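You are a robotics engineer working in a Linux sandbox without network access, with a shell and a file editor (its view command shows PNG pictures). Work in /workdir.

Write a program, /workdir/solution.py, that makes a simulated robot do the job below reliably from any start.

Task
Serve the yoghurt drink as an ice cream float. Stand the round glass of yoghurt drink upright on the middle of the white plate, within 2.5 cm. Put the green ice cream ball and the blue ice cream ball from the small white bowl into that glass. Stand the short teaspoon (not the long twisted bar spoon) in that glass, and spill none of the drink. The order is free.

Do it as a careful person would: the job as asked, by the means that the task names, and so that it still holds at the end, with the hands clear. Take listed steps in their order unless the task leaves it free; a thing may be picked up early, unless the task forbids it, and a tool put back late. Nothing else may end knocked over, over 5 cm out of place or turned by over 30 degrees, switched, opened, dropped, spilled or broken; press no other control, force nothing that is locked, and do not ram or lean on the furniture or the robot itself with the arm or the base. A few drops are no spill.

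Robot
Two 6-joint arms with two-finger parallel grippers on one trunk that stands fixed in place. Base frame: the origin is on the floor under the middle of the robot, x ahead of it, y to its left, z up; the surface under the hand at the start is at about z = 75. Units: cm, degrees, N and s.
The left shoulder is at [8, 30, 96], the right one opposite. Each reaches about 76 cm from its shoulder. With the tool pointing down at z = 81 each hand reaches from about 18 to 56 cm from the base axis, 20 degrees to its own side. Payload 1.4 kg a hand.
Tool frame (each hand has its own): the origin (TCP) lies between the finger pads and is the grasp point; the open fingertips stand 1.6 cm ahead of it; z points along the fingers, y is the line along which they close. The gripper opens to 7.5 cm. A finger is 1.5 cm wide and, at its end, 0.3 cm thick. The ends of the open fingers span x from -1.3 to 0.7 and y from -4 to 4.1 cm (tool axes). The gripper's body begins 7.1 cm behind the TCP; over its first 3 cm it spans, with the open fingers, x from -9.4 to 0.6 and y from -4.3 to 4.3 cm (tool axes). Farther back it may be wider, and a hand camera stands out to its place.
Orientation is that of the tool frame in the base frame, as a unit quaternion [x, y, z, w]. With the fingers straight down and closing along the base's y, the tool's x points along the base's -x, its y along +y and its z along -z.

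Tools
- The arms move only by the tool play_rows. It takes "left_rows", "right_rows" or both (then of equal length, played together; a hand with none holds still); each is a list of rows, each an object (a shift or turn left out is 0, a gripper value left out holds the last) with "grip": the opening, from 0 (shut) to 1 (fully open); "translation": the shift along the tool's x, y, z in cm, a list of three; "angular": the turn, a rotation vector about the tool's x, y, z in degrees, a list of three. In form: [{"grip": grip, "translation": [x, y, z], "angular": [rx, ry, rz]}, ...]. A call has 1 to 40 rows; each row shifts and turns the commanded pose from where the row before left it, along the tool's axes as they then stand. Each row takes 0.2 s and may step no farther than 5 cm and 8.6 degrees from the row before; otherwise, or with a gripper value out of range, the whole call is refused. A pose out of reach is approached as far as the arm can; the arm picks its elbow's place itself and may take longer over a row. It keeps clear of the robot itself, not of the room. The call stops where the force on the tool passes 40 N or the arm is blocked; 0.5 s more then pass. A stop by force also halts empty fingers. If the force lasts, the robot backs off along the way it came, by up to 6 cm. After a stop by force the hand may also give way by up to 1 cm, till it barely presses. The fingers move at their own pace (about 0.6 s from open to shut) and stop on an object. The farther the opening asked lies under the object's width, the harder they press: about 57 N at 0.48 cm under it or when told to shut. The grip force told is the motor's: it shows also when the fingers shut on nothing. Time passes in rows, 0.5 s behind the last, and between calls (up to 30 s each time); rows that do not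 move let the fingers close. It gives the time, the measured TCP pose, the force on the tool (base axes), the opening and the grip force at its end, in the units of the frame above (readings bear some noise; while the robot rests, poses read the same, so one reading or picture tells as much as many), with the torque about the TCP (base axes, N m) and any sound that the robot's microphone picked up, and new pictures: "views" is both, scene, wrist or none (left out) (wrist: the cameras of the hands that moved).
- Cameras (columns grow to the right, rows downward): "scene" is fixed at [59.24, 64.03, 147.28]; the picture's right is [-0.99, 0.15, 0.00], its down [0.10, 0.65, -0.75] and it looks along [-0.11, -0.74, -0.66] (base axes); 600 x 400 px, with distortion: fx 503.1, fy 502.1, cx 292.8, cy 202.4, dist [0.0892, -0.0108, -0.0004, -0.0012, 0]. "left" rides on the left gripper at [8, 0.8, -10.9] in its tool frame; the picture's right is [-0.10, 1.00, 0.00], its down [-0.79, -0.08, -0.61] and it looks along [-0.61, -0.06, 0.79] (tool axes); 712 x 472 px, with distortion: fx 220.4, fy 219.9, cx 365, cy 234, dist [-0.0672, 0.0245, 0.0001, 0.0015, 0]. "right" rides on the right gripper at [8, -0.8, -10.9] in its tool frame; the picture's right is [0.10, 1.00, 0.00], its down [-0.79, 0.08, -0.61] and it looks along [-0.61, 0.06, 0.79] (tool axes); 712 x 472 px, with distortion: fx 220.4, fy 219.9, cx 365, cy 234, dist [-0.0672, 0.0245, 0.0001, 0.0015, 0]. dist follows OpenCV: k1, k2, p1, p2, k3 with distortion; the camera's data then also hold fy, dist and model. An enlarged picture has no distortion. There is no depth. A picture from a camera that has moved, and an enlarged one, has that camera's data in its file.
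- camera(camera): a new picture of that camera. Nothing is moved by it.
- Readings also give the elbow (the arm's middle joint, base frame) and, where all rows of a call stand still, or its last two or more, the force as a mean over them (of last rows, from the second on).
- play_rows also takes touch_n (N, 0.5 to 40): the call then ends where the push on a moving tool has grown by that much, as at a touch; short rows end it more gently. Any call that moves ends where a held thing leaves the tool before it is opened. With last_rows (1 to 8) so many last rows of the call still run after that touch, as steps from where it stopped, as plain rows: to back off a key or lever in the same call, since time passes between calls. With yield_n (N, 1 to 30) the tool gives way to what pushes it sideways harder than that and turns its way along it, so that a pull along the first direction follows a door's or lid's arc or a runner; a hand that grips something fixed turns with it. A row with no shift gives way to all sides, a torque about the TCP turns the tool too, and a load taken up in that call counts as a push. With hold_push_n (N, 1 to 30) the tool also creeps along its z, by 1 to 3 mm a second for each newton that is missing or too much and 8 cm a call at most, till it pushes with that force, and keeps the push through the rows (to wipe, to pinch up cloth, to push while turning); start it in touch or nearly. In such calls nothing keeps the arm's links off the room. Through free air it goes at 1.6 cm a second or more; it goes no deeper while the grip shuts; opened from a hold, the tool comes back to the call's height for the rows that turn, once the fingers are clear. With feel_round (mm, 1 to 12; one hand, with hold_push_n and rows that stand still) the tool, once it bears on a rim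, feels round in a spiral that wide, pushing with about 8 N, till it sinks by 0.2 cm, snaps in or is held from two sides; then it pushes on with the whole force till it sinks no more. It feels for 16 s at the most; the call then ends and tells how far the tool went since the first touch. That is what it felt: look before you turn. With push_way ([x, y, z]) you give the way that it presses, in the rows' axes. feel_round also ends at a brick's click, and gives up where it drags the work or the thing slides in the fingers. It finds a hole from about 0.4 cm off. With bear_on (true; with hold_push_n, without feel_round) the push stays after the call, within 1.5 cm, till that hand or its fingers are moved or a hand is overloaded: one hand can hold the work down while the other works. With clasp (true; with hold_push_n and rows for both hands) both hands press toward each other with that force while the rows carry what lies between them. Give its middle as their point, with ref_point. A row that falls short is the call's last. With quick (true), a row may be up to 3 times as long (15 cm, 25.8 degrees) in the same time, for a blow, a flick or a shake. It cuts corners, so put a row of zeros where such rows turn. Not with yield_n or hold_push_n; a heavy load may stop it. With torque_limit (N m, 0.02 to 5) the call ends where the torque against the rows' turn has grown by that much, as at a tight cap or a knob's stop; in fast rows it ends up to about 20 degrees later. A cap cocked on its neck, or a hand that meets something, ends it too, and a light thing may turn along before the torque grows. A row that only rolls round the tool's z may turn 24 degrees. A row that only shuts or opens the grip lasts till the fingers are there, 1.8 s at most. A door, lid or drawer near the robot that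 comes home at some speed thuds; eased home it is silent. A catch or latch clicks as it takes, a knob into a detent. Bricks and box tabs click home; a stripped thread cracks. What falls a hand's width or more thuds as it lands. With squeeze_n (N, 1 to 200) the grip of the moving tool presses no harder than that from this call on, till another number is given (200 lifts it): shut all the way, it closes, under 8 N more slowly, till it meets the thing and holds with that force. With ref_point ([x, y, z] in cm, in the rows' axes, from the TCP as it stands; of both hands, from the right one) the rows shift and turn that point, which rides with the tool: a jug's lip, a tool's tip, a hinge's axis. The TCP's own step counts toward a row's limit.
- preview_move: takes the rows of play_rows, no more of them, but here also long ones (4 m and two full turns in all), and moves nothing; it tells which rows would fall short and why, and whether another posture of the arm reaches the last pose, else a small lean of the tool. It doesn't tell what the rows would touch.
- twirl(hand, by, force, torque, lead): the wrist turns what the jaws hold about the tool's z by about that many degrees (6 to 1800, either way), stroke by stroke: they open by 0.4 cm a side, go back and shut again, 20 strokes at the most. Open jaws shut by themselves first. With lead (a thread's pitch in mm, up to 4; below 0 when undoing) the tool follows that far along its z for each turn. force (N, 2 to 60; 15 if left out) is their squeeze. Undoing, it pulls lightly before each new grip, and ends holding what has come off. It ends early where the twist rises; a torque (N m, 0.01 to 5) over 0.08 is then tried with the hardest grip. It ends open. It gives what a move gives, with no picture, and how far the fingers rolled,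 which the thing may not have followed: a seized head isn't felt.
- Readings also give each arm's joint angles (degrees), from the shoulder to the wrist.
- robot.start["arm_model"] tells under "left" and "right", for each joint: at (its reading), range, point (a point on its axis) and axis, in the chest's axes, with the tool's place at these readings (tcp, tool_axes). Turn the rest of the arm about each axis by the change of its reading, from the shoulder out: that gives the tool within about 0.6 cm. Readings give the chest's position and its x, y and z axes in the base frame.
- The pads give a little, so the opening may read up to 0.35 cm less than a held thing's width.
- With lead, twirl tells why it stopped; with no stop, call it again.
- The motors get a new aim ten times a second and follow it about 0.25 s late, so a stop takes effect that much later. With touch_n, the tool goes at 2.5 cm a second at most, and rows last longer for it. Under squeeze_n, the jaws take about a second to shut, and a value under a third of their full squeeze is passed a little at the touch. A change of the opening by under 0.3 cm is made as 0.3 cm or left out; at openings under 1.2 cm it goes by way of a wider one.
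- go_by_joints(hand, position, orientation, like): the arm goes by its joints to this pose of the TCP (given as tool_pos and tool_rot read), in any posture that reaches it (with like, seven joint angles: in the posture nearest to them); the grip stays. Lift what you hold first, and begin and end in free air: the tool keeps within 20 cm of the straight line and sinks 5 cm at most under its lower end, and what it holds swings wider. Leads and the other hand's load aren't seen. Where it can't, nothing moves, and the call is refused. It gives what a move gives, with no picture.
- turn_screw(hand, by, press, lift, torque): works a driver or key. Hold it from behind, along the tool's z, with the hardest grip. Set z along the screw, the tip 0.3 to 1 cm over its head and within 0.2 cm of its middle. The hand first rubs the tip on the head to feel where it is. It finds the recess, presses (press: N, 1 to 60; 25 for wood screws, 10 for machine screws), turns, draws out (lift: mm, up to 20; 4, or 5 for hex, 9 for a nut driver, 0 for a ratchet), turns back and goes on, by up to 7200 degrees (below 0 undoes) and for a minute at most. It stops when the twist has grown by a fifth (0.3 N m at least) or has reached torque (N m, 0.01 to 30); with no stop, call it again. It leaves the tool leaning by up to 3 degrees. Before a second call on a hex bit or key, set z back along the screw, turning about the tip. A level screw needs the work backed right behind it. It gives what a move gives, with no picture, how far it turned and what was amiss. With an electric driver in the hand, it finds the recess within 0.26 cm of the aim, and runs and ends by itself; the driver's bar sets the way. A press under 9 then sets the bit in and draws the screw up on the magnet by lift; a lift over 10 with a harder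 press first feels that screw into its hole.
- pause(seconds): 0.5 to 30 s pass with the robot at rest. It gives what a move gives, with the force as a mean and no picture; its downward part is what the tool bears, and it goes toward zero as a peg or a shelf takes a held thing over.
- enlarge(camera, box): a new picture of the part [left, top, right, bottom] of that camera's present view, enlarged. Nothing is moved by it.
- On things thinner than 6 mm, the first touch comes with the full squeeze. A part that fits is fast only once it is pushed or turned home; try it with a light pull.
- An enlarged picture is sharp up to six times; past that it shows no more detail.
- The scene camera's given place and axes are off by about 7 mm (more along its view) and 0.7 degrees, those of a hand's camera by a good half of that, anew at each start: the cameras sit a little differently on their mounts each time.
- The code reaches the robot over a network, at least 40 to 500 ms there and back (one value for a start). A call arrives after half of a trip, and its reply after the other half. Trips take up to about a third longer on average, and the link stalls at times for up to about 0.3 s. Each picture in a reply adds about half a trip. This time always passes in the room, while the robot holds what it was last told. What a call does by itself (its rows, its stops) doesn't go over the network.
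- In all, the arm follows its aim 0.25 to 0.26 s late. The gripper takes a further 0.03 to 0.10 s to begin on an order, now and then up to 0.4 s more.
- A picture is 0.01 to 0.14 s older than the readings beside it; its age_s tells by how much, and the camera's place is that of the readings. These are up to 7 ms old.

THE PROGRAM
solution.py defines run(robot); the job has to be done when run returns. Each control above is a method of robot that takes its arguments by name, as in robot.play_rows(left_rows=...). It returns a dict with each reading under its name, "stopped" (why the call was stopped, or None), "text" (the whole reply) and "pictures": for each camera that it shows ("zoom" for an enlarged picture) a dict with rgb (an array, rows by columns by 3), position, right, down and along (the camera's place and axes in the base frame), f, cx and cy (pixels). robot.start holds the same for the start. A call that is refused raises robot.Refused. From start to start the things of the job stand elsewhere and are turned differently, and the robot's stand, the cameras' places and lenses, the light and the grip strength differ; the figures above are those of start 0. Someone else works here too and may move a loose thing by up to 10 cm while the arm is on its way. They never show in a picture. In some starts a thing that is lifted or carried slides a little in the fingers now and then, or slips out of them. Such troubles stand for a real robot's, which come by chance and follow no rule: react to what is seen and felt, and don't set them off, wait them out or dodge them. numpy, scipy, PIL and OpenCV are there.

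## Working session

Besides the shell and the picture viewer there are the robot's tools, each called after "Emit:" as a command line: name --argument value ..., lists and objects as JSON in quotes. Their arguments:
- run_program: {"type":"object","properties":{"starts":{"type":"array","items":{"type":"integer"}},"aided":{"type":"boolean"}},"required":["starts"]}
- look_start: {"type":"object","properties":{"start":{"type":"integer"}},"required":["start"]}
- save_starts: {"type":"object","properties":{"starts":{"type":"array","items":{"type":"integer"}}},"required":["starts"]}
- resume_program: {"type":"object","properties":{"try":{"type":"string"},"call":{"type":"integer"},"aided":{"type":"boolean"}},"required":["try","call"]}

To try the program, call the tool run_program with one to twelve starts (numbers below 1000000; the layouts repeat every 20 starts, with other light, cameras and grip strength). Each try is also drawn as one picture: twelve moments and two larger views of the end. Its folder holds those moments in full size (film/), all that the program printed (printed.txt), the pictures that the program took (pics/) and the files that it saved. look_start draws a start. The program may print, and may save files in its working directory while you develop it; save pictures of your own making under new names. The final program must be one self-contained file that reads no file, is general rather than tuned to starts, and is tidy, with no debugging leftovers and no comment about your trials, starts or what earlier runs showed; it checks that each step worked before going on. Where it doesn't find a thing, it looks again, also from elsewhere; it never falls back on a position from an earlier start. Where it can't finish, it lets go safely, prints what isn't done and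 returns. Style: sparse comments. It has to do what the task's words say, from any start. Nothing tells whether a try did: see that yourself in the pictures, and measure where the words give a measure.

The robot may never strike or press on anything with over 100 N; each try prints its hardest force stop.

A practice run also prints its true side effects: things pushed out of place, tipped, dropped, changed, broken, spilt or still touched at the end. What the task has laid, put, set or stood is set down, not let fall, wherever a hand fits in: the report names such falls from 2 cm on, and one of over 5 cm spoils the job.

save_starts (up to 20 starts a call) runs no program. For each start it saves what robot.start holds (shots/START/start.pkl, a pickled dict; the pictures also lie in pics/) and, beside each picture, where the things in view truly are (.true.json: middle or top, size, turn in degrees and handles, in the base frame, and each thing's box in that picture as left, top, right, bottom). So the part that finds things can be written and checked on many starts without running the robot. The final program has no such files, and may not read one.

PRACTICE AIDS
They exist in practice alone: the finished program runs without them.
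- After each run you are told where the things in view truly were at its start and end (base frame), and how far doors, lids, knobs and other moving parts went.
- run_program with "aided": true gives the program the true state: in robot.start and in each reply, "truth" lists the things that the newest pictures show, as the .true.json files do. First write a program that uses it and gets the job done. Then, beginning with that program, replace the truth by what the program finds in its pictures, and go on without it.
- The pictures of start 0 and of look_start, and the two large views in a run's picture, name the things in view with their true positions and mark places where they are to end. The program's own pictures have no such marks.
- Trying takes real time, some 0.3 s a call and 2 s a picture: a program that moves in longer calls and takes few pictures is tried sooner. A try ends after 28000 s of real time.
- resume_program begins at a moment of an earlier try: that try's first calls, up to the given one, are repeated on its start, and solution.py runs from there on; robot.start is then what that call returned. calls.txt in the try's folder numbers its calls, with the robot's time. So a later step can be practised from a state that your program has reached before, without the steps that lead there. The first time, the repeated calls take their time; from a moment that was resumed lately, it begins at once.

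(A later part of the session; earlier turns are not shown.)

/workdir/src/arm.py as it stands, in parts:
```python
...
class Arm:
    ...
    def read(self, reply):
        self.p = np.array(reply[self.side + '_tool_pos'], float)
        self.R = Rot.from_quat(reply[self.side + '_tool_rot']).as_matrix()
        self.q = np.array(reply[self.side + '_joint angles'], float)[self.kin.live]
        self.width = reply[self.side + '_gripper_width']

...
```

```bash
cd /workdir; for s in 7 6; do echo "=== $s"; grep -v '^    \.' runs/011_start$s/moves.txt | cut -c1-200 | head -150; done
```

```text
=== 7
[4 8s] survey plate 0.87 [43.4 -8.6] d=[ 1.7 -1.6]
[4 8s] survey bowl 0.65 [ 40.6 -25.8] d=[ 1.6 -1.8]
[4 8s] survey glass 1.09 [77.2 -7. ] d=[ 2.  -1.1]
[7 14s] fit plate [41.77 -6.45 75.1 ] tilt [-0.9  0.9] score 0.78  d=[0.07 0.55 0.1 ] tcp [ 39.99 -10.42  91.82]
[9 19s] fit glass [75.46 -5.87 75.54] tilt [0.3 3.3] score 0.66  d=[0.26 0.03 0.54] tcp [64.73 -8.41 89.53]
[11 21s] fit glass [74.72 -6.1  76.  ] tilt [0.2 2.3] score 0.7  d=[-0.48 -0.2   1.  ] tcp [69.48 -8.18 85.34]
[13 23s] fit glass [74.73 -5.9  76.  ] tilt [0.3 2.4] score 0.72  d=[-0.47 -0.    1.  ] tcp [72.   -7.13 85.11]
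[16 26s] fit glass [74.89 -5.73 76.08] tilt [0.5 2.4] score 0.74  d=[-0.41  0.17  1.08] tcp [74.78 -5.98 84.05]
[18 29s] fit glass [74.9  -5.82 76.04] tilt [0.4 2.3] score 0.73  d=[-0.4   0.08  1.04] tcp [74.76 -5.9  84.04]
[19 29s] fit glass [74.9  -5.82 76.04] tilt [0.4 2.3] score 0.74  d=[-0.4   0.08  1.04] tcp [74.76 -5.9  84.04]
[19 29s] held [ 7.52 -0.17  2.71] [-0.95  0.02 -0.32]
[25 39s] fit glass [66.95 -6.18 80.23] tilt [0.4 2.5] score 0.63  d=[-0.25  0.22  1.63] tcp [66.48 -6.42 88.2 ]
[25 39s] held [ 7.42 -0.24  2.94] [-0.95  0.04 -0.31]
[27 42s] fit glass [58.69 -6.29 79.67] tilt [-0.5  3.8] score 0.72  d=[-0.31  0.21  1.37] tcp [58.28 -6.53 87.69]
[27 42s] held [ 7.39 -0.24  3.13] [-0.94  0.03 -0.33]
[29 45s] fit glass [50.47 -6.17 80.04] tilt [-0.1  3.9] score 0.7  d=[0.17 0.43 1.24] tcp [49.75 -6.55 88.06]
[29 45s] held [ 7.22 -0.41  3.56] [-0.94  0.05 -0.35]
[31 48s] fit glass [41.24 -6.53 78.93] tilt [0.3 3.9] score 0.67  d=[-0.36  0.37  1.13] tcp [41.07 -6.83 86.96]
[31 48s] held [ 7.36 -0.3   3.19] [-0.93  0.06 -0.36]
[31 48s] fit plate [41.55 -6.43 76.04] tilt [0.  2.6] score 0.72  d=[-0.15  0.57  1.04] tcp [41.07 -6.83 86.96]
[43 61s] set down True [ 0.22  0.17 -0.11]
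[48 68s] fit glass [41.45 -6.09 76.1 ] tilt [-0.9  1.5] score 0.65  d=[-0.15  0.61  0.5 ] tcp [37.36 -9.17 93.06]
[48 68s] afloat [0.0, 0.0] handle 0.88 ['glass']
[48 68s] fit plate [41.74 -6.26 75.17] tilt [ 0.1 -0.2] score 0.81  d=[0.04 0.74 0.17] tcp [37.36 -9.17 93.06]
[48 68s] off the middle [-0.29  0.17  0.92]
[50 71s] fit bowl [ 39.13 -23.71  75.55] tilt [ 0.6 -0.3] score 0.58  d=[0.13 0.29 0.55] tcp [ 35.82 -24.24  89.62]
[50 71s] fit green [ 38.41 -25.76  77.26] tilt [0. 0.] score 0.85 0.7 d=[0.41 0.24 0.56] tcp [ 35.82 -24.24  89.62]
[50 71s] fit blue [ 40.13 -21.78  77.26] tilt [0. 0.] score 0.84 0.83 d=[0.13 0.22 0.56] tcp [ 35.82 -24.24  89.62]
[50 71s] ball grasp right 0.16 z [ 0.23  0.25 -0.94] x [-0.35 -0.88 -0.32]
[52 76s] fit bowl [ 39.23 -23.67  75.5 ] tilt [1.3 0.5] score 0.59  d=[0.23 0.33 0.5 ] tcp [ 38.14 -25.87  87.87]
[52 76s] fit green [ 38.47 -25.58  77.2 ] tilt [0. 0.] score 0.77 0.75 d=[0.47 0.42 0.5 ] tcp [ 38.14 -25.87  87.87]
[52 76s] fit blue [ 40.31 -21.63  77.19] tilt [0. 0.] score 0.71 0.76 d=[0.31 0.37 0.49] tcp [ 38.14 -25.87  87.87]
[55 79s] fit bowl [ 39.04 -23.78  75.25] tilt [0.5 1.8] score 0.66  d=[0.04 0.22 0.25] tcp [ 38.19 -25.83  81.21]
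[55 79s] fit green [ 38.21 -25.69  76.93] tilt [0. 0.] score 0.58 0.71 d=[0.21 0.31 0.23] tcp [ 38.19 -25.83  81.21]
[55 79s] fit blue [ 39.94 -21.85  76.94] tilt [0. 0.] score 0.64 0.67 d=[-0.06  0.15  0.24] tcp [ 38.19 -25.83  81.21]
[61 92s] fit glass [41.44 -6.19 76.35] tilt [-0.6  1.3] score 0.63  d=[-0.16  0.51  0.75] tcp [40.98 -6.37 91.44]
[61 92s]    TRUE green [41.2, -6.8, 90.3] yaw -123.0 tilt 8 [88.9, 91.6]
[64 96s] fit glass [41.45 -6.22 76.28] tilt [-0.7  1.3] score 0.61  d=[-0.15  0.48  0.68] tcp [41.23 -6.16 88.18]
[64 96s]    TRUE green [41.4, -6.6, 87.0] yaw -123.0 tilt 8 [85.6, 88.3]
[66 98s] fit glass [41.65 -6.24 75.94] tilt [-0.3  0.3] score 0.57  d=[0.05 0.46 0.34] tcp [41.25 -6.28 84.6 ]
[66 98s] fit glass [41.66 -6.24 75.93] tilt [-0.3  0.2] score 0.57  d=[0.06 0.46 0.33] tcp [41.25 -6.28 84.6 ]
[66 98s]    TRUE green [41.4, -6.6, 83.4] yaw -123.0 tilt 8 [82.0, 84.8]
[70 105s] fit glass [41.43 -6.25 76.1 ] tilt [-1.3  2.1] score 0.68  d=[-0.17  0.45  0.5 ] tcp [37.41 -8.94 91.85]
[70 105s] afloat [0.99, 0.0] handle 0.93 ['glass', 'green']
[70 105s] fit plate [41.75 -6.4  75.18] tilt [ 0.3 -0.5] score 0.79  d=[0.05 0.6  0.18] tcp [37.41 -8.94 91.85]
[70 105s] off the middle [-0.32  0.15  0.93]
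[72 108s] fit bowl [ 39.21 -23.8   75.39] tilt [-0.1 -0.6] score 0.58  d=[0.31 0.2  0.39] tcp [ 36.01 -24.33  89.86]
[72 108s] fit green [ 35.86 -24.42  77.09] tilt [0. 0.] score 0.05 0.04 d=[ -5.44 -17.72  -1.41] tcp [ 36.01 -24.33  89.86]
[72 108s] fit blue [ 40.32 -21.89  77.1 ] tilt [0. 0.] score 0.87 0.84 d=[0.32 0.11 0.4 ] tcp [ 36.01 -24.33  89.86]
[72 108s] ball grasp right 0.32 z [ 0.2   0.27 -0.94] x [-0.41 -0.85 -0.34]
[74 113s] fit bowl [ 39.44 -23.86  75.2 ] tilt [-2.2  0.2] score 0.58  d=[0.54 0.14 0.2 ] tcp [ 39.93 -22.19  88.04]
[74 113s] fit green [ 42.38 -26.5   76.9 ] tilt [0. 0.] score 0.02 0.06 d=[  1.08 -19.8   -1.6 ] tcp [ 39.93 -22.19  88.04]
[74 113s] fit blue [ 40.37 -21.98  76.91] tilt [0. 0.] score 0.73 0.72 d=[0.37 0.02 0.21] tcp [ 39.93 -22.19  88.04]
[77 116s] fit bowl [ 39.19 -23.71  75.09] tilt [0.2 2.1] score 0.49  d=[0.29 0.29 0.09] tcp [ 40.12 -22.24  80.89]
[77 116s] fit bowl [ 39.19 -23.71  75.09] tilt [0.2 2.2] score 0.49  d=[0.29 0.29 0.09] tcp [ 40.12 -22.24  80.89]
[77 116s] fit green [ 42.25 -26.32  76.79] tilt [0. 0.] score 0.04 0.04 d=[  0.95 -19.62  -1.71] tcp [ 40.12 -22.24  80.89]
[77 116s] fit blue [ 40.05 -21.72  76.79] tilt [0. 0.] score 0.62 0.72 d=[0.05 0.28 0.09] tcp [ 40.12 -22.24  80.89]
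[83 129s] fit glass [41.44 -6.22 76.32] tilt [-1.   1.9] score 0.61  d=[-0.16  0.48  0.72] tcp [41.05 -6.52 91.46]
[83 129s]    TRUE blue [41.4, -6.8, 90.5] yaw -119.0 tilt 6 [89.2, 91.9]
[86 132s] fit glass [41.42 -6.24 76.3 ] tilt [-1.5  1.9] score 0.64  d=[-0.18  0.46  0.7 ] tcp [41.11 -6.37 87.92]
[86 132s]    TRUE blue [41.5, -6.7, 87.0] yaw -119.0 tilt 6 [85.7, 88.3]
[89 135s] fit glass [41.6  -6.1  75.97] tilt [-1.1  1.4] score 0.65  d=[-0.    0.6   0.37] tcp [41.11 -6.35 84.46]
[89 135s]    TRUE blue [41.5, -6.7, 83.5] yaw -119.0 tilt 6 [82.2, 84.9]
[93 141s] fit glass [41.34 -6.17 76.11] tilt [-1.4  2.3] score 0.68  d=[-0.26  0.53  0.51] tcp [37.54 -8.79 91.94]
[93 141s] afloat [0.95, 0.71] handle 0.94 ['blue', 'glass', 'green']
[93 141s] fit plate [41.65 -6.32 75.13] tilt [ 0.3 -0.5] score 0.79  d=[-0.05  0.68  0.13] tcp [37.54 -8.79 91.94]
[93 141s] off the middle [-0.3   0.15  0.97]
[96 148s] guess spoon 0.69 [45.4 13.2] d=[ 1.7 -0.4]
[99 158s] fit spoon [45.77 12.23 75.  ] 306 score 0.7 d=[ 2.07 -1.37  0.  ] 7 tcp [40.64 16.82 92.15]
[99 158s] spoon plan right z [ 0.35  0.15 -0.92] slant 5
[104 175s] fit spoon [43.77 15.35 75.  ] -62 score 0.59 d=[0.07 1.75 0.  ] 0 tcp [43.12 14.74 87.28]
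[106 178s] trouble the right arm fell short
[113 194s] fit spoon [45.9 12.1 75. ] 306 score 0.67 d=[ 2.2 -1.5  0. ] 7 tcp [40.58 16.66 91.93]
[113 194s] spoon plan right z [ 0.35  0.15 -0.92] slant 5
[118 211s] fit spoon [43.77 15.35 75.  ] -59 score 0.79 d=[0.07 1.75 0.  ] 2 tcp [43.04 14.69 86.32]
[120 215s] trouble the right arm fell short
[127 231s] fit spoon [45.77 12.23 75.  ] 306 score 0.69 d=[ 2.07 -1.37  0.  ] 7 tcp [40.57 16.84 92.14]
[127 231s] spoon plan right z [ 0.35  0.15 -0.92] slant 5
[132 247s] fit spoon [43.77 15.35 75.  ] -59 score 0.67 d=[0.07 1.75 0.  ] 2 tcp [43.08 14.65 87.19]
[134 251s] trouble the right arm fell short
[141 267s] fit spoon [45.9  11.98 75.  ] 306 score 0.69 d=[ 2.2  -1.62  0.  ] 7 tcp [40.48 16.81 92.02]
[141 267s] spoon plan right z [ 0.35  0.15 -0.92] slant 5
[146 284s] fit spoon [43.9 15.1 75. ] -62 score 0.56 d=[0.2 1.5 0. ] 0 tcp [43.24 14.57 87.17]
[148 288s] trouble the right arm fell short
[155 304s] fit spoon [45.77 12.23 75.  ] 306 score 0.67 d=[ 2.07 -1.37  0.  ] 7 tcp [40.46 16.55 92.08]
[155 304s] spoon plan right z [ 0.35  0.15 -0.92] slant 5
[160 322s] fit spoon [43.9 15.1 75. ] -62 score 0.59 d=[0.2 1.5 0. ] 0 tcp [43.11 14.74 87.17]
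[162 325s] trouble the right arm fell short
[168 339s] fit spoon [45.65 12.23 75.  ] 306 score 0.66 d=[ 1.95 -1.37  0.  ] 7 tcp [40.6  16.38 91.75]
[168 339s] spoon plan right z [ 0.35  0.15 -0.92] slant 5
[173 356s] fit spoon [43.65 15.48 75.  ] -59 score 0.8 d=[-0.05  1.88  0.  ] 2 tcp [42.79 14.75 86.96]
[175 360s] trouble the right arm fell short
[179 371s] spent {'play_rows': (126, 1322), 'camera': (42, 105), 'pause': (11, 70)} 1561
=== 6
[5 12s] survey plate 1.18 [25.2  2. ] d=[-0.5 -1.1]
[5 12s] survey bowl 0.95 [ 33.6 -14.8] d=[-0.4 -0.8]
[5 12s] survey glass 1.24 [69.6  3.4] d=[-0.6 -0.7]
[8 20s] fit plate [25.76  2.7  75.48] tilt [ 2.9 -2. ] score 0.7  d=[ 0.06 -0.4   0.48] tcp [23.33  4.78 92.11]
[10 24s] fit glass [69.86  4.17 75.69] tilt [1.5 1.9] score 0.72  d=[-0.34  0.07  0.69] tcp [60.55  7.8  91.8 ]
[12 27s] fit glass [69.97  4.22 75.78] tilt [1.3 1.7] score 0.69  d=[-0.23  0.12  0.78] tcp [65.09  6.08 87.64]
[14 29s] fit glass [70.03  4.25 75.73] tilt [1.4 1.9] score 0.7  d=[-0.17  0.15  0.73] tcp [67.76  5.22 85.59]
[16 32s] fit glass [70.1   4.34 75.84] tilt [1.6 1.8] score 0.65  d=[-0.1   0.24  0.84] tcp [70.2   4.31 83.88]
[18 35s] fit glass [70.13  4.35 75.84] tilt [1.5 1.8] score 0.66  d=[-0.07  0.25  0.84] tcp [70.21  4.3  83.89]
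[19 35s] fit glass [70.09  4.37 75.84] tilt [1.6 2. ] score 0.66  d=[-0.11  0.27  0.84] tcp [70.21  4.3  83.89]
[19 35s] held [ 6.71 -0.07  4.43] [-0.82  0.01 -0.57]
[25 46s] fit glass [61.5   4.28 80.02] tilt [1.8 0.7] score 0.63  d=[-0.1  -0.12  1.32] tcp [61.35  4.43 88.07]
[25 46s] held [ 6.63 -0.07  4.58] [-0.84  0.   -0.55]
[27 49s] fit glass [52.8   3.61 79.69] tilt [1.2 0. ] score 0.64  d=[ 0.   -0.29  1.39] tcp [52.55  4.   87.75]
[27 49s] held [ 6.66 -0.02  4.56] [-0.86 -0.01 -0.52]
[29 52s] fit glass [44.02  3.33 79.54] tilt [2.5 0.3] score 0.67  d=[-0.08 -0.17  1.54] tcp [43.85  3.78 87.57]
[29 52s] held [ 6.67 -0.02  4.49] [-0.86 -0.01 -0.51]
[31 55s] fit glass [35.14  3.06 79.58] tilt [4.3 0.4] score 0.56  d=[-0.16 -0.14  1.58] tcp [35.04  3.47 87.61]
[31 55s] held [ 6.6  -0.01  4.59] [-0.85 -0.   -0.53]
[33 58s] fit glass [26.08  2.78 79.19] tilt [3.6 0.6] score 0.58  d=[-0.32 -0.22  1.49] tcp [26.14  3.07 87.19]
[33 58s] held [ 6.62 -0.01  4.51] [-0.85 -0.01 -0.53]
[33 58s] fit plate [25.51  2.74 75.89] tilt [ 3. -0.] score 0.69  d=[-0.19 -0.36  0.89] tcp [26.14  3.07 87.19]
[43 70s] set down True [ 0.1  -0.36  0.06]
[48 78s] fit glass [25.9   2.15 75.66] tilt [ 3.  -1.4] score 0.64  d=[ 0.1  -0.75  0.06] tcp [22.66  6.94 92.8 ]
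[48 78s] afloat [0.0, 0.0] handle 0.76 ['glass']
[48 78s] fit plate [25.63  2.61 75.27] tilt [-0.2  0.2] score 0.72  d=[-0.07 -0.49  0.27] tcp [22.66  6.94 92.8 ]
[48 78s] off the middle [ 0.27 -0.46  0.38]
[53 91s] fit bowl [ 33.83 -13.25  75.63] tilt [ 0.1 -1.1] score 0.56  d=[-0.17  0.75  0.63] tcp [ 31.55 -15.63  89.99]
[53 91s] fit green [ 33.   -15.11  77.35] tilt [0. 0.] score 0.84 0.72 d=[-0.    0.89  0.65] tcp [ 31.55 -15.63  89.99]
[53 91s] fit blue [ 35.06 -11.2   77.34] tilt [0. 0.] score 0.81 0.8 d=[0.06 0.8  0.64] tcp [ 31.55 -15.63  89.99]
[53 91s] ball grasp right 0.41 z [ 0.12  0.32 -0.94] x [-0.34 -0.88 -0.34]
[55 95s] fit bowl [ 34.03 -13.75  75.49] tilt [-1.  -1.8] score 0.6  d=[0.03 0.25 0.49] tcp [ 32.86 -15.59  88.03]
[55 95s] fit green [ 33.15 -15.53  77.17] tilt [0. 0.] score 0.77 0.77 d=[0.15 0.47 0.47] tcp [ 32.86 -15.59  88.03]
[55 95s] fit blue [ 35.26 -11.76  77.18] tilt [0. 0.] score 0.72 0.73 d=[0.26 0.24 0.48] tcp [ 32.86 -15.59  88.03]
[58 99s] fit bowl [ 33.81 -13.93  75.21] tilt [-1.8 -1. ] score 0.62  d=[-0.19  0.07  0.21] tcp [ 33.01 -16.04  81.06]
[58 99s] fit green [ 32.97 -15.74  76.87] tilt [0. 0.] score 0.51 0.7 d=[-0.03  0.26  0.17] tcp [ 33.01 -16.04  81.06]
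[58 99s] fit blue [ 34.96 -11.93  76.89] tilt [0. 0.] score 0.68 0.64 d=[-0.04  0.07  0.19] tcp [ 33.01 -16.04  81.06]
[64 113s] fit glass [25.3   3.55 75.64] tilt [-3.7 -0.6] score 0.62  d=[-0.5   0.65  0.04] tcp [25.74  1.52 90.7 ]
[64 113s]    TRUE green [26.5, 1.1, 89.4] yaw -101.0 tilt 5 [88.1, 90.7]
[67 116s] fit glass [25.28  3.7  75.65] tilt [-3.8 -0.8] score 0.61  d=[-0.52  0.8   0.05] tcp [25.11  3.25 87.34]
[67 116s]    TRUE green [25.9, 2.8, 86.0] yaw -101.0 tilt 5 [84.7, 87.3]
[69 119s] fit glass [25.18  3.67 75.75] tilt [-2.3 -1.4] score 0.52  d=[-0.62  0.77  0.15] tcp [25.13  3.44 83.97]
[69 119s] fit glass [25.16  3.66 75.77] tilt [-2.2 -1.4] score 0.53  d=[-0.64  0.76  0.17] tcp [25.13  3.44 83.97]
[69 119s]    TRUE green [25.9, 3.0, 82.7] yaw -101.0 tilt 5 [81.4, 84.0]
[73 126s] fit glass [25.23  3.29 75.91] tilt [-3.5 -0.9] score 0.62  d=[-0.57  0.39  0.31] tcp [22.85 -0.69 91.75]
[73 126s] afloat [0.94, 0.0] handle 0.99 ['glass', 'green']
[73 126s] fit plate [25.21  3.59 75.23] tilt [ 0.2 -0. ] score 0.77  d=[-0.49  0.49  0.23] tcp [22.85 -0.69 91.75]
[73 126s] off the middle [ 0.02 -0.29  0.68]
[75 129s] fit bowl [ 33.63 -13.31  75.61] tilt [0.8 0.3] score 0.56  d=[-0.37  0.69  0.61] tcp [ 31.1  -15.5   89.66]
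[75 129s] fit green [ 34.83 -17.1   77.31] tilt [0. 0.] score 0.03 0.06 d=[  8.83 -20.1   -1.19] tcp [ 31.1  -15.5   89.66]
[75 129s] fit blue [ 34.86 -11.22  77.32] tilt [0. 0.] score 0.81 0.79 d=[-0.14  0.78  0.62] tcp [ 31.1  -15.5   89.66]
[75 129s] ball grasp right 0.11 z [ 0.21  0.27 -0.94] x [-0.42 -0.84 -0.34]
[77 133s] fit bowl [ 33.39 -13.41  75.08] tilt [-2.6  2.2] score 0.6  d=[-0.61  0.59  0.08] tcp [ 34.5  -11.97  88.11]
[77 133s] fit green [ 35.86 -16.5   76.78] tilt [0. 0.] score 0.04 0.05 d=[  9.86 -19.5   -1.72] tcp [ 34.5  -11.97  88.11]
[77 133s] fit blue [ 34.29 -11.5   76.78] tilt [0. 0.] score 0.75 0.72 d=[-0.71  0.5   0.08] tcp [ 34.5  -11.97  88.11]
[80 137s] fit bowl [ 33.55 -13.31  74.88] tilt [-3.5  2.1] score 0.51  d=[-0.45  0.69 -0.12] tcp [ 33.96 -11.88  80.59]
[80 137s] fit bowl [ 33.62 -13.55  75.02] tilt [-1.4  0.4] score 0.48  d=[-0.38  0.45  0.02] tcp [ 33.96 -11.88  80.59]
[80 137s] fit green [ 29.66 -12.86  76.59] tilt [0. 0.] score 0.02 0.03 d=[  3.66 -15.86  -1.91] tcp [ 33.96 -11.88  80.59]
[80 137s] fit blue [ 34.54 -11.62  76.6 ] tilt [0. 0.] score 0.59 0.73 d=[-0.46  0.38 -0.1 ] tcp [ 33.96 -11.88  80.59]
[87 151s] fit glass [25.07  3.15 76.41] tilt [-3.6 -0.6] score 0.59  d=[-0.73  0.25  0.81] tcp [25.04  2.73 90.98]
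[87 151s]    TRUE blue [25.8, 2.4, 90.0] yaw -94.0 tilt 6 [88.7, 91.3]
[90 154s] fit glass [24.96  3.19 76.41] tilt [-3.2  0.1] score 0.57  d=[-0.84  0.29  0.81] tcp [24.88  2.8  88.08]
[90 154s] fit glass [24.96  3.19 76.4 ] tilt [-3.2  0.1] score 0.56  d=[-0.84  0.29  0.8 ] tcp [24.88  2.8  88.08]
[90 154s]    TRUE blue [25.7, 2.5, 87.2] yaw -94.0 tilt 6 [85.8, 88.5]
[92 158s] fit glass [25.1   3.42 76.07] tilt [-3.  -0.9] score 0.6  d=[-0.7   0.52  0.47] tcp [24.85  2.89 84.8 ]
[92 158s]    TRUE blue [25.7, 2.5, 83.9] yaw -94.0 tilt 5 [82.6, 85.2]
[96 164s] fit glass [25.27  3.48 75.74] tilt [-2.8 -0.3] score 0.59  d=[-0.53  0.58  0.14] tcp [22.64 -0.99 92.05]
[96 164s] afloat [0.92, 0.76] handle 0.96 ['blue', 'glass', 'green']
[96 164s] fit plate [25.19  3.61 75.23] tilt [-0.3 -0.4] score 0.76  d=[-0.51  0.51  0.23] tcp [22.64 -0.99 92.05]
[96 164s] off the middle [ 0.08 -0.13  0.51]
[99 172s] guess spoon 0.83 [36.4 24. ] d=[-0.3 -1.5]
[102 182s] fit spoon [37.21 25.45 75.  ] 102 score 0.75 d=[ 0.51 -0.05  0.  ] -4 tcp [33.67 25.39 91.66]
[102 182s] spoon plan left z [-0.09  0.41 -0.91] slant 25
[104 189s] fit spoon [36.71 25.07 75.  ] 104 score 0.85 d=[ 0.01 -0.43  0.  ] -2 tcp [38.09 21.73 86.92]
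[106 192s] fit spoon [36.71 25.07 75.  ] 104 score 0.82 d=[ 0.01 -0.43  0.  ] -2 tcp [37.99 21.37 80.48]
[113 200s] spoon touch True [-0.04  0.02 -0.19]
[119 212s] fit glass [25.3   2.9  76.22] tilt [3.9 0.8] score 0.62  d=[-0.5   0.    0.62] tcp [24.92  9.05 97.76]
[119 212s]    TRUE spoon [24.9, 9.6, 92.9] yaw 100.0 tilt 74 [86.0, 99.9]
[122 215s] fit glass [25.63  2.37 76.42] tilt [3.  0.2] score 0.64  d=[-0.17 -0.53  0.82] tcp [25.48  3.37 97.96]
[122 215s]    TRUE spoon [25.4, 3.8, 93.1] yaw 100.0 tilt 74 [86.1, 100.0]
[124 218s]    TRUE spoon [26.1, 0.2, 93.3] yaw 99.0 tilt 74 [86.3, 100.2]
[133 228s] fit glass [25.56  2.79 76.71] tilt [4.6 0.2] score 0.67  d=[-0.24 -0.11  1.11] tcp [26.07 -0.6  93.28]
[133 228s]    TRUE spoon [26.2, -0.1, 88.3] yaw 97.0 tilt 75 [81.4, 95.2]
[147 246s] spoon in True [0.23 0.06 0.05]
[148 246s] fit glass [25.65  1.92 76.51] tilt [-1.6 -0.6] score 0.53  d=[-0.15 -0.38  1.21] tcp [26.29 -0.56 86.79]
[148 246s] fit glass [25.62  1.47 76.49] tilt [-3.3 -0.9] score 0.55  d=[-0.18 -0.83  1.19] tcp [26.29 -0.56 86.79]
[148 246s]    TRUE spoon [26.6, 0.7, 82.5] yaw 91.0 tilt 62 [75.9, 89.0]
[153 256s] fit glass [23.64  4.12 75.79] tilt [4.6 0.6] score 0.67  d=[-0.36 -0.28  0.19] tcp [22.98  5.67 93.62]
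[153 256s] afloat [0.85, 0.82] handle 1.0 ['blue', 'glass', 'green', 'spoon']
[153 256s] fit plate [25.33  3.05 75.26] tilt [-0.3 -0.8] score 0.68  d=[-0.37 -0.05  0.26] tcp [22.98  5.67 93.62]
[153 256s] off the middle [-1.69  1.07  0.53]
[155 259s] fit glass [23.27  3.85 76.02] tilt [2.8 1.8] score 0.62  d=[-0.73 -0.55  0.42] tcp [18.47 12.01 94.05]
[155 259s] afloat [0.73, 0.67] handle 1.0 ['blue', 'glass', 'green', 'spoon']
[155 259s] fit plate [25.14  2.59 75.29] tilt [-0.  -1.2] score 0.51  d=[-0.56 -0.51  0.29] tcp [18.47 12.01 94.05]
[155 259s] fit plate [25.21  2.59 75.27] tilt [ 0.  -1.4] score 0.51  d=[-0.49 -0.51  0.27] tcp [18.47 12.01 94.05]
[155 259s] off the middle [-1.93  1.26  0.75]
[157 263s] fit glass [23.87  4.49 76.3 ] tilt [3.9 0.3] score 0.67  d=[-0.13  0.09  0.7 ] tcp [22.68 12.36 94.36]
[160 267s] fit glass [23.76  3.97 76.6 ] tilt [1.4 0.1] score 0.66  d=[-0.24 -0.43  1.  ] tcp [23.63  9.03 89.19]
[162 269s] fit glass [23.72  4.25 76.62] tilt [ 3.8 -0. ] score 0.57  d=[-0.28 -0.15  1.02] tcp [23.76  6.02 86.78]
[162 269s] fit glass [23.77  3.69 76.43] tilt [-0.3 -0.4] score 0.59  d=[-0.23 -0.71  0.83] tcp [23.76  6.02 86.78]
[167 275s] fit glass [23.72  3.52 76.25] tilt [-1.7 -0.4] score 0.62  d=[-0.28 -0.88  0.65] tcp [23.93  3.49 84.74]
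[170 279s] fit glass [23.86  3.61 76.55] tilt [-3.4 -0.4] score 0.55  d=[-0.34 -0.79  0.95] tcp [23.83  3.47 84.63]
[170 279s] fit glass [23.87  3.76 76.6 ] tilt [-2.2 -0.6] score 0.53  d=[-0.33 -0.64  1.  ] tcp [23.83  3.47 84.63]
[171 279s] fit glass [23.86  3.32 76.46] tilt [-5.9 -0.4] score 0.6  d=[-0.34 -1.08  0.86] tcp [23.83  3.47 84.63]
[171 279s] held [ 6.32 -0.08  5.18] [-0.79  0.01 -0.62]
[171 279s] fit plate [25.47  2.64 75.7 ] tilt [ 3.4 -0.8] score 0.7  d=[-0.23 -0.46  0.7 ] tcp [23.83  3.47 84.63]
[175 286s] fit glass [25.25  2.07 79.38] tilt [-0.8  1.1] score 0.56  d=[-0.25 -0.73  1.68] tcp [25.37  2.69 87.62]
[175 286s] held [6.56 0.02 5.03] [-0.84 -0.02 -0.55]
[175 286s] fit plate [25.65  2.68 75.83] tilt [ 3.  -0.4] score 0.73  d=[-0.05 -0.42  0.83] tcp [25.37  2.69 87.62]
[185 298s] set down True [ 0.14 -0.42  0.45]
[190 306s] fit glass [25.33  1.98 75.74] tilt [ 4.1 -0.8] score 0.61  d=[ 0.03 -0.42  0.14] tcp [22.71  6.83 93.43]
[190 306s] afloat [0.68, 0.46] handle 1.0 ['blue', 'glass', 'green', 'spoon']
[190 306s] fit plate [25.62  2.93 75.35] tilt [-0.3 -0.4] score 0.7  d=[-0.08 -0.17  0.35] tcp [22.71  6.83 93.43]
[190 306s] off the middle [-0.29 -0.95  0.39]
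[192 314s] spent {'play_rows': (141, 2101), 'camera': (51, 145)} 2306
```

```bash
cd /workdir && for s in 0 1 7 9 11 15 16 19 4 3 6 2; do echo "=== $s"; python3 - <<EOF
import re
L=open('runs/011_start$s/moves.txt').read().split('\n')
prev=None
for i,l in enumerate(L):
    m=re.search(r'^    \. (\d+) (\w) n=(\d+).* F=(\[.*?\]) w=([\d.]+) (-?[\d.]+)',l)
    if m:
        w=float(m.group(5))
        if m.group(3)=='6' and w<3 and prev and 3.3<prev<3.9:
            out=[]
            for l2 in L[i:i+30]:
                m2=re.search(r'^    \. (\d+) (\w) n=(\d+).* F=(\[.*?\]) w=([\d.]+) (-?[\d.]+)',l2)
                if m2:
                    out.append(f'{m2.group(5)}/{m2.group(6)}')
                    if float(m2.group(5))>w+0.5: break
            print(m.group(1),m.group(2),' '.join(out))
        prev=w
EOF
done; cat runs/011_start7/printed.txt | head; ls runs/011_start7
```

```text
=== 0
62 r 1.82/6.0 1.82/5.8 1.82/5.1 1.82/5.0 1.82/5.2 1.82/4.8 2.6/0.1
84 r 2.02/3.0 2.02/1.9 2.02/1.9 2.02/2.1 2.02/1.7 2.02/2.2 2.83/0.0
=== 1
58 r 1.83/5.8 1.83/6.3 1.83/5.6 1.83/5.8 1.83/5.7 1.83/6.2 1.83/5.7 1.83/6.2 1.83/5.7 2.62/0.1
83 r 1.7/6.3 1.7/6.9 1.7/7.1 1.7/6.7 1.7/7.0 1.7/7.4 2.52/0.1
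=== 7
58 r 2.08/1.3 1.53/5.1 1.53/5.2 1.53/5.3 1.53/6.2 1.53/5.4 2.33/0.1 2.33/0.0 7.5/0.0
80 r 2.07/2.0 2.07/1.6 2.07/2.3 2.07/1.7 2.07/1.9 2.07/1.8 2.07/2.6 2.87/0.1
=== 9
70 r 0.0/0.1 0.0/0.1 0.0/0.1 0.0/0.0 7.49/0.0
=== 11
58 r 1.82/5.9 1.82/5.5 1.82/5.3 1.82/6.0 1.82/5.7 1.82/5.7 1.82/5.3 1.82/5.8 1.82/5.9 2.62/0.0
82 r 1.84/5.4 1.84/5.8 1.84/5.8 1.84/5.4 1.84/5.8 1.84/5.7 2.64/0.0
=== 15
62 r 2.06/1.8 2.06/1.7 2.06/2.2 2.06/2.6 2.06/1.8 2.06/2.2 2.06/2.7 2.06/2.2 2.06/1.6 2.88/0.0
87 r 1.78/7.4 1.78/6.5 1.78/6.5 1.78/6.9 1.78/6.9 1.78/6.6 2.58/0.1
118 l 0.58/33.5 0.56/31.6 0.56/31.7 0.54/31.3 0.54/31.9 0.54/31.8 0.54/31.3 0.54/31.8 0.54/31.6 0.54/31.4 0.54/31.3 0.54/31.2 0.56/32.1 0.56/32.0 0.56/32.0 3.72/0.1
=== 16
63 r 2.12/2.4 1.97/3.5 1.97/4.4 1.97/3.7 1.97/3.8 1.97/3.8 2.77/0.0
85 r 1.93/4.4 1.93/4.9 1.93/4.2 1.93/5.1 1.93/4.6 1.93/4.5 2.72/0.1
=== 19
61 r 2.06/2.2 2.06/2.5 2.06/2.5 2.06/2.6 2.06/2.7 2.06/2.8 2.86/0.0
83 r 2.06/2.8 2.06/2.9 2.06/3.2 2.06/2.5 2.06/2.9 2.06/2.5 2.86/0.1
=== 4
60 r 2.02/2.2 2.02/2.1 2.02/2.0 2.02/2.1 2.02/1.9 2.02/2.1 2.02/2.0 2.02/2.6 2.02/2.6 2.81/0.1
88 r 1.95/3.5 1.95/3.3 1.93/3.3 1.93/3.8 1.93/3.6 1.93/3.6 1.93/2.9 1.93/3.8 1.93/3.2 2.73/0.0
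=== 3
57 r 1.74/5.8 1.74/5.6 1.74/6.4 1.74/5.5 1.74/5.9 1.74/5.9 1.74/5.8 1.74/5.4 1.74/5.7 2.55/0.0
82 r 1.81/5.0 1.81/5.1 1.81/4.6 1.81/5.3 1.81/5.0 1.81/5.6 1.81/5.2 2.63/0.1
=== 6
61 r 2.05/1.5 1.5/5.2 1.5/5.5 1.5/6.1 1.5/5.0 1.5/5.8 2.3/0.1 2.3/0.0 7.46/0.1
84 r 2.05/2.5 2.02/2.4 2.02/2.3 2.02/2.8 2.02/2.5 2.02/2.7 2.82/0.2
=== 2
104 r 2.07/2.5 2.07/2.7 2.07/2.7 2.07/2.4 2.06/2.5 2.06/3.0 2.06/2.8 2.86/0.0
trying again: the right arm fell short
the right arm fell short
trying again: the right arm fell short
the right arm fell short
trying again: the right arm fell short
the right arm fell short
trying again: the right arm fell short
the right arm fell short
trying again: the right arm fell short
trying again: the right arm fell short
calls.txt
film
film.png
fits.pkl
moves.txt
pics
printed.txt
solution.py
```

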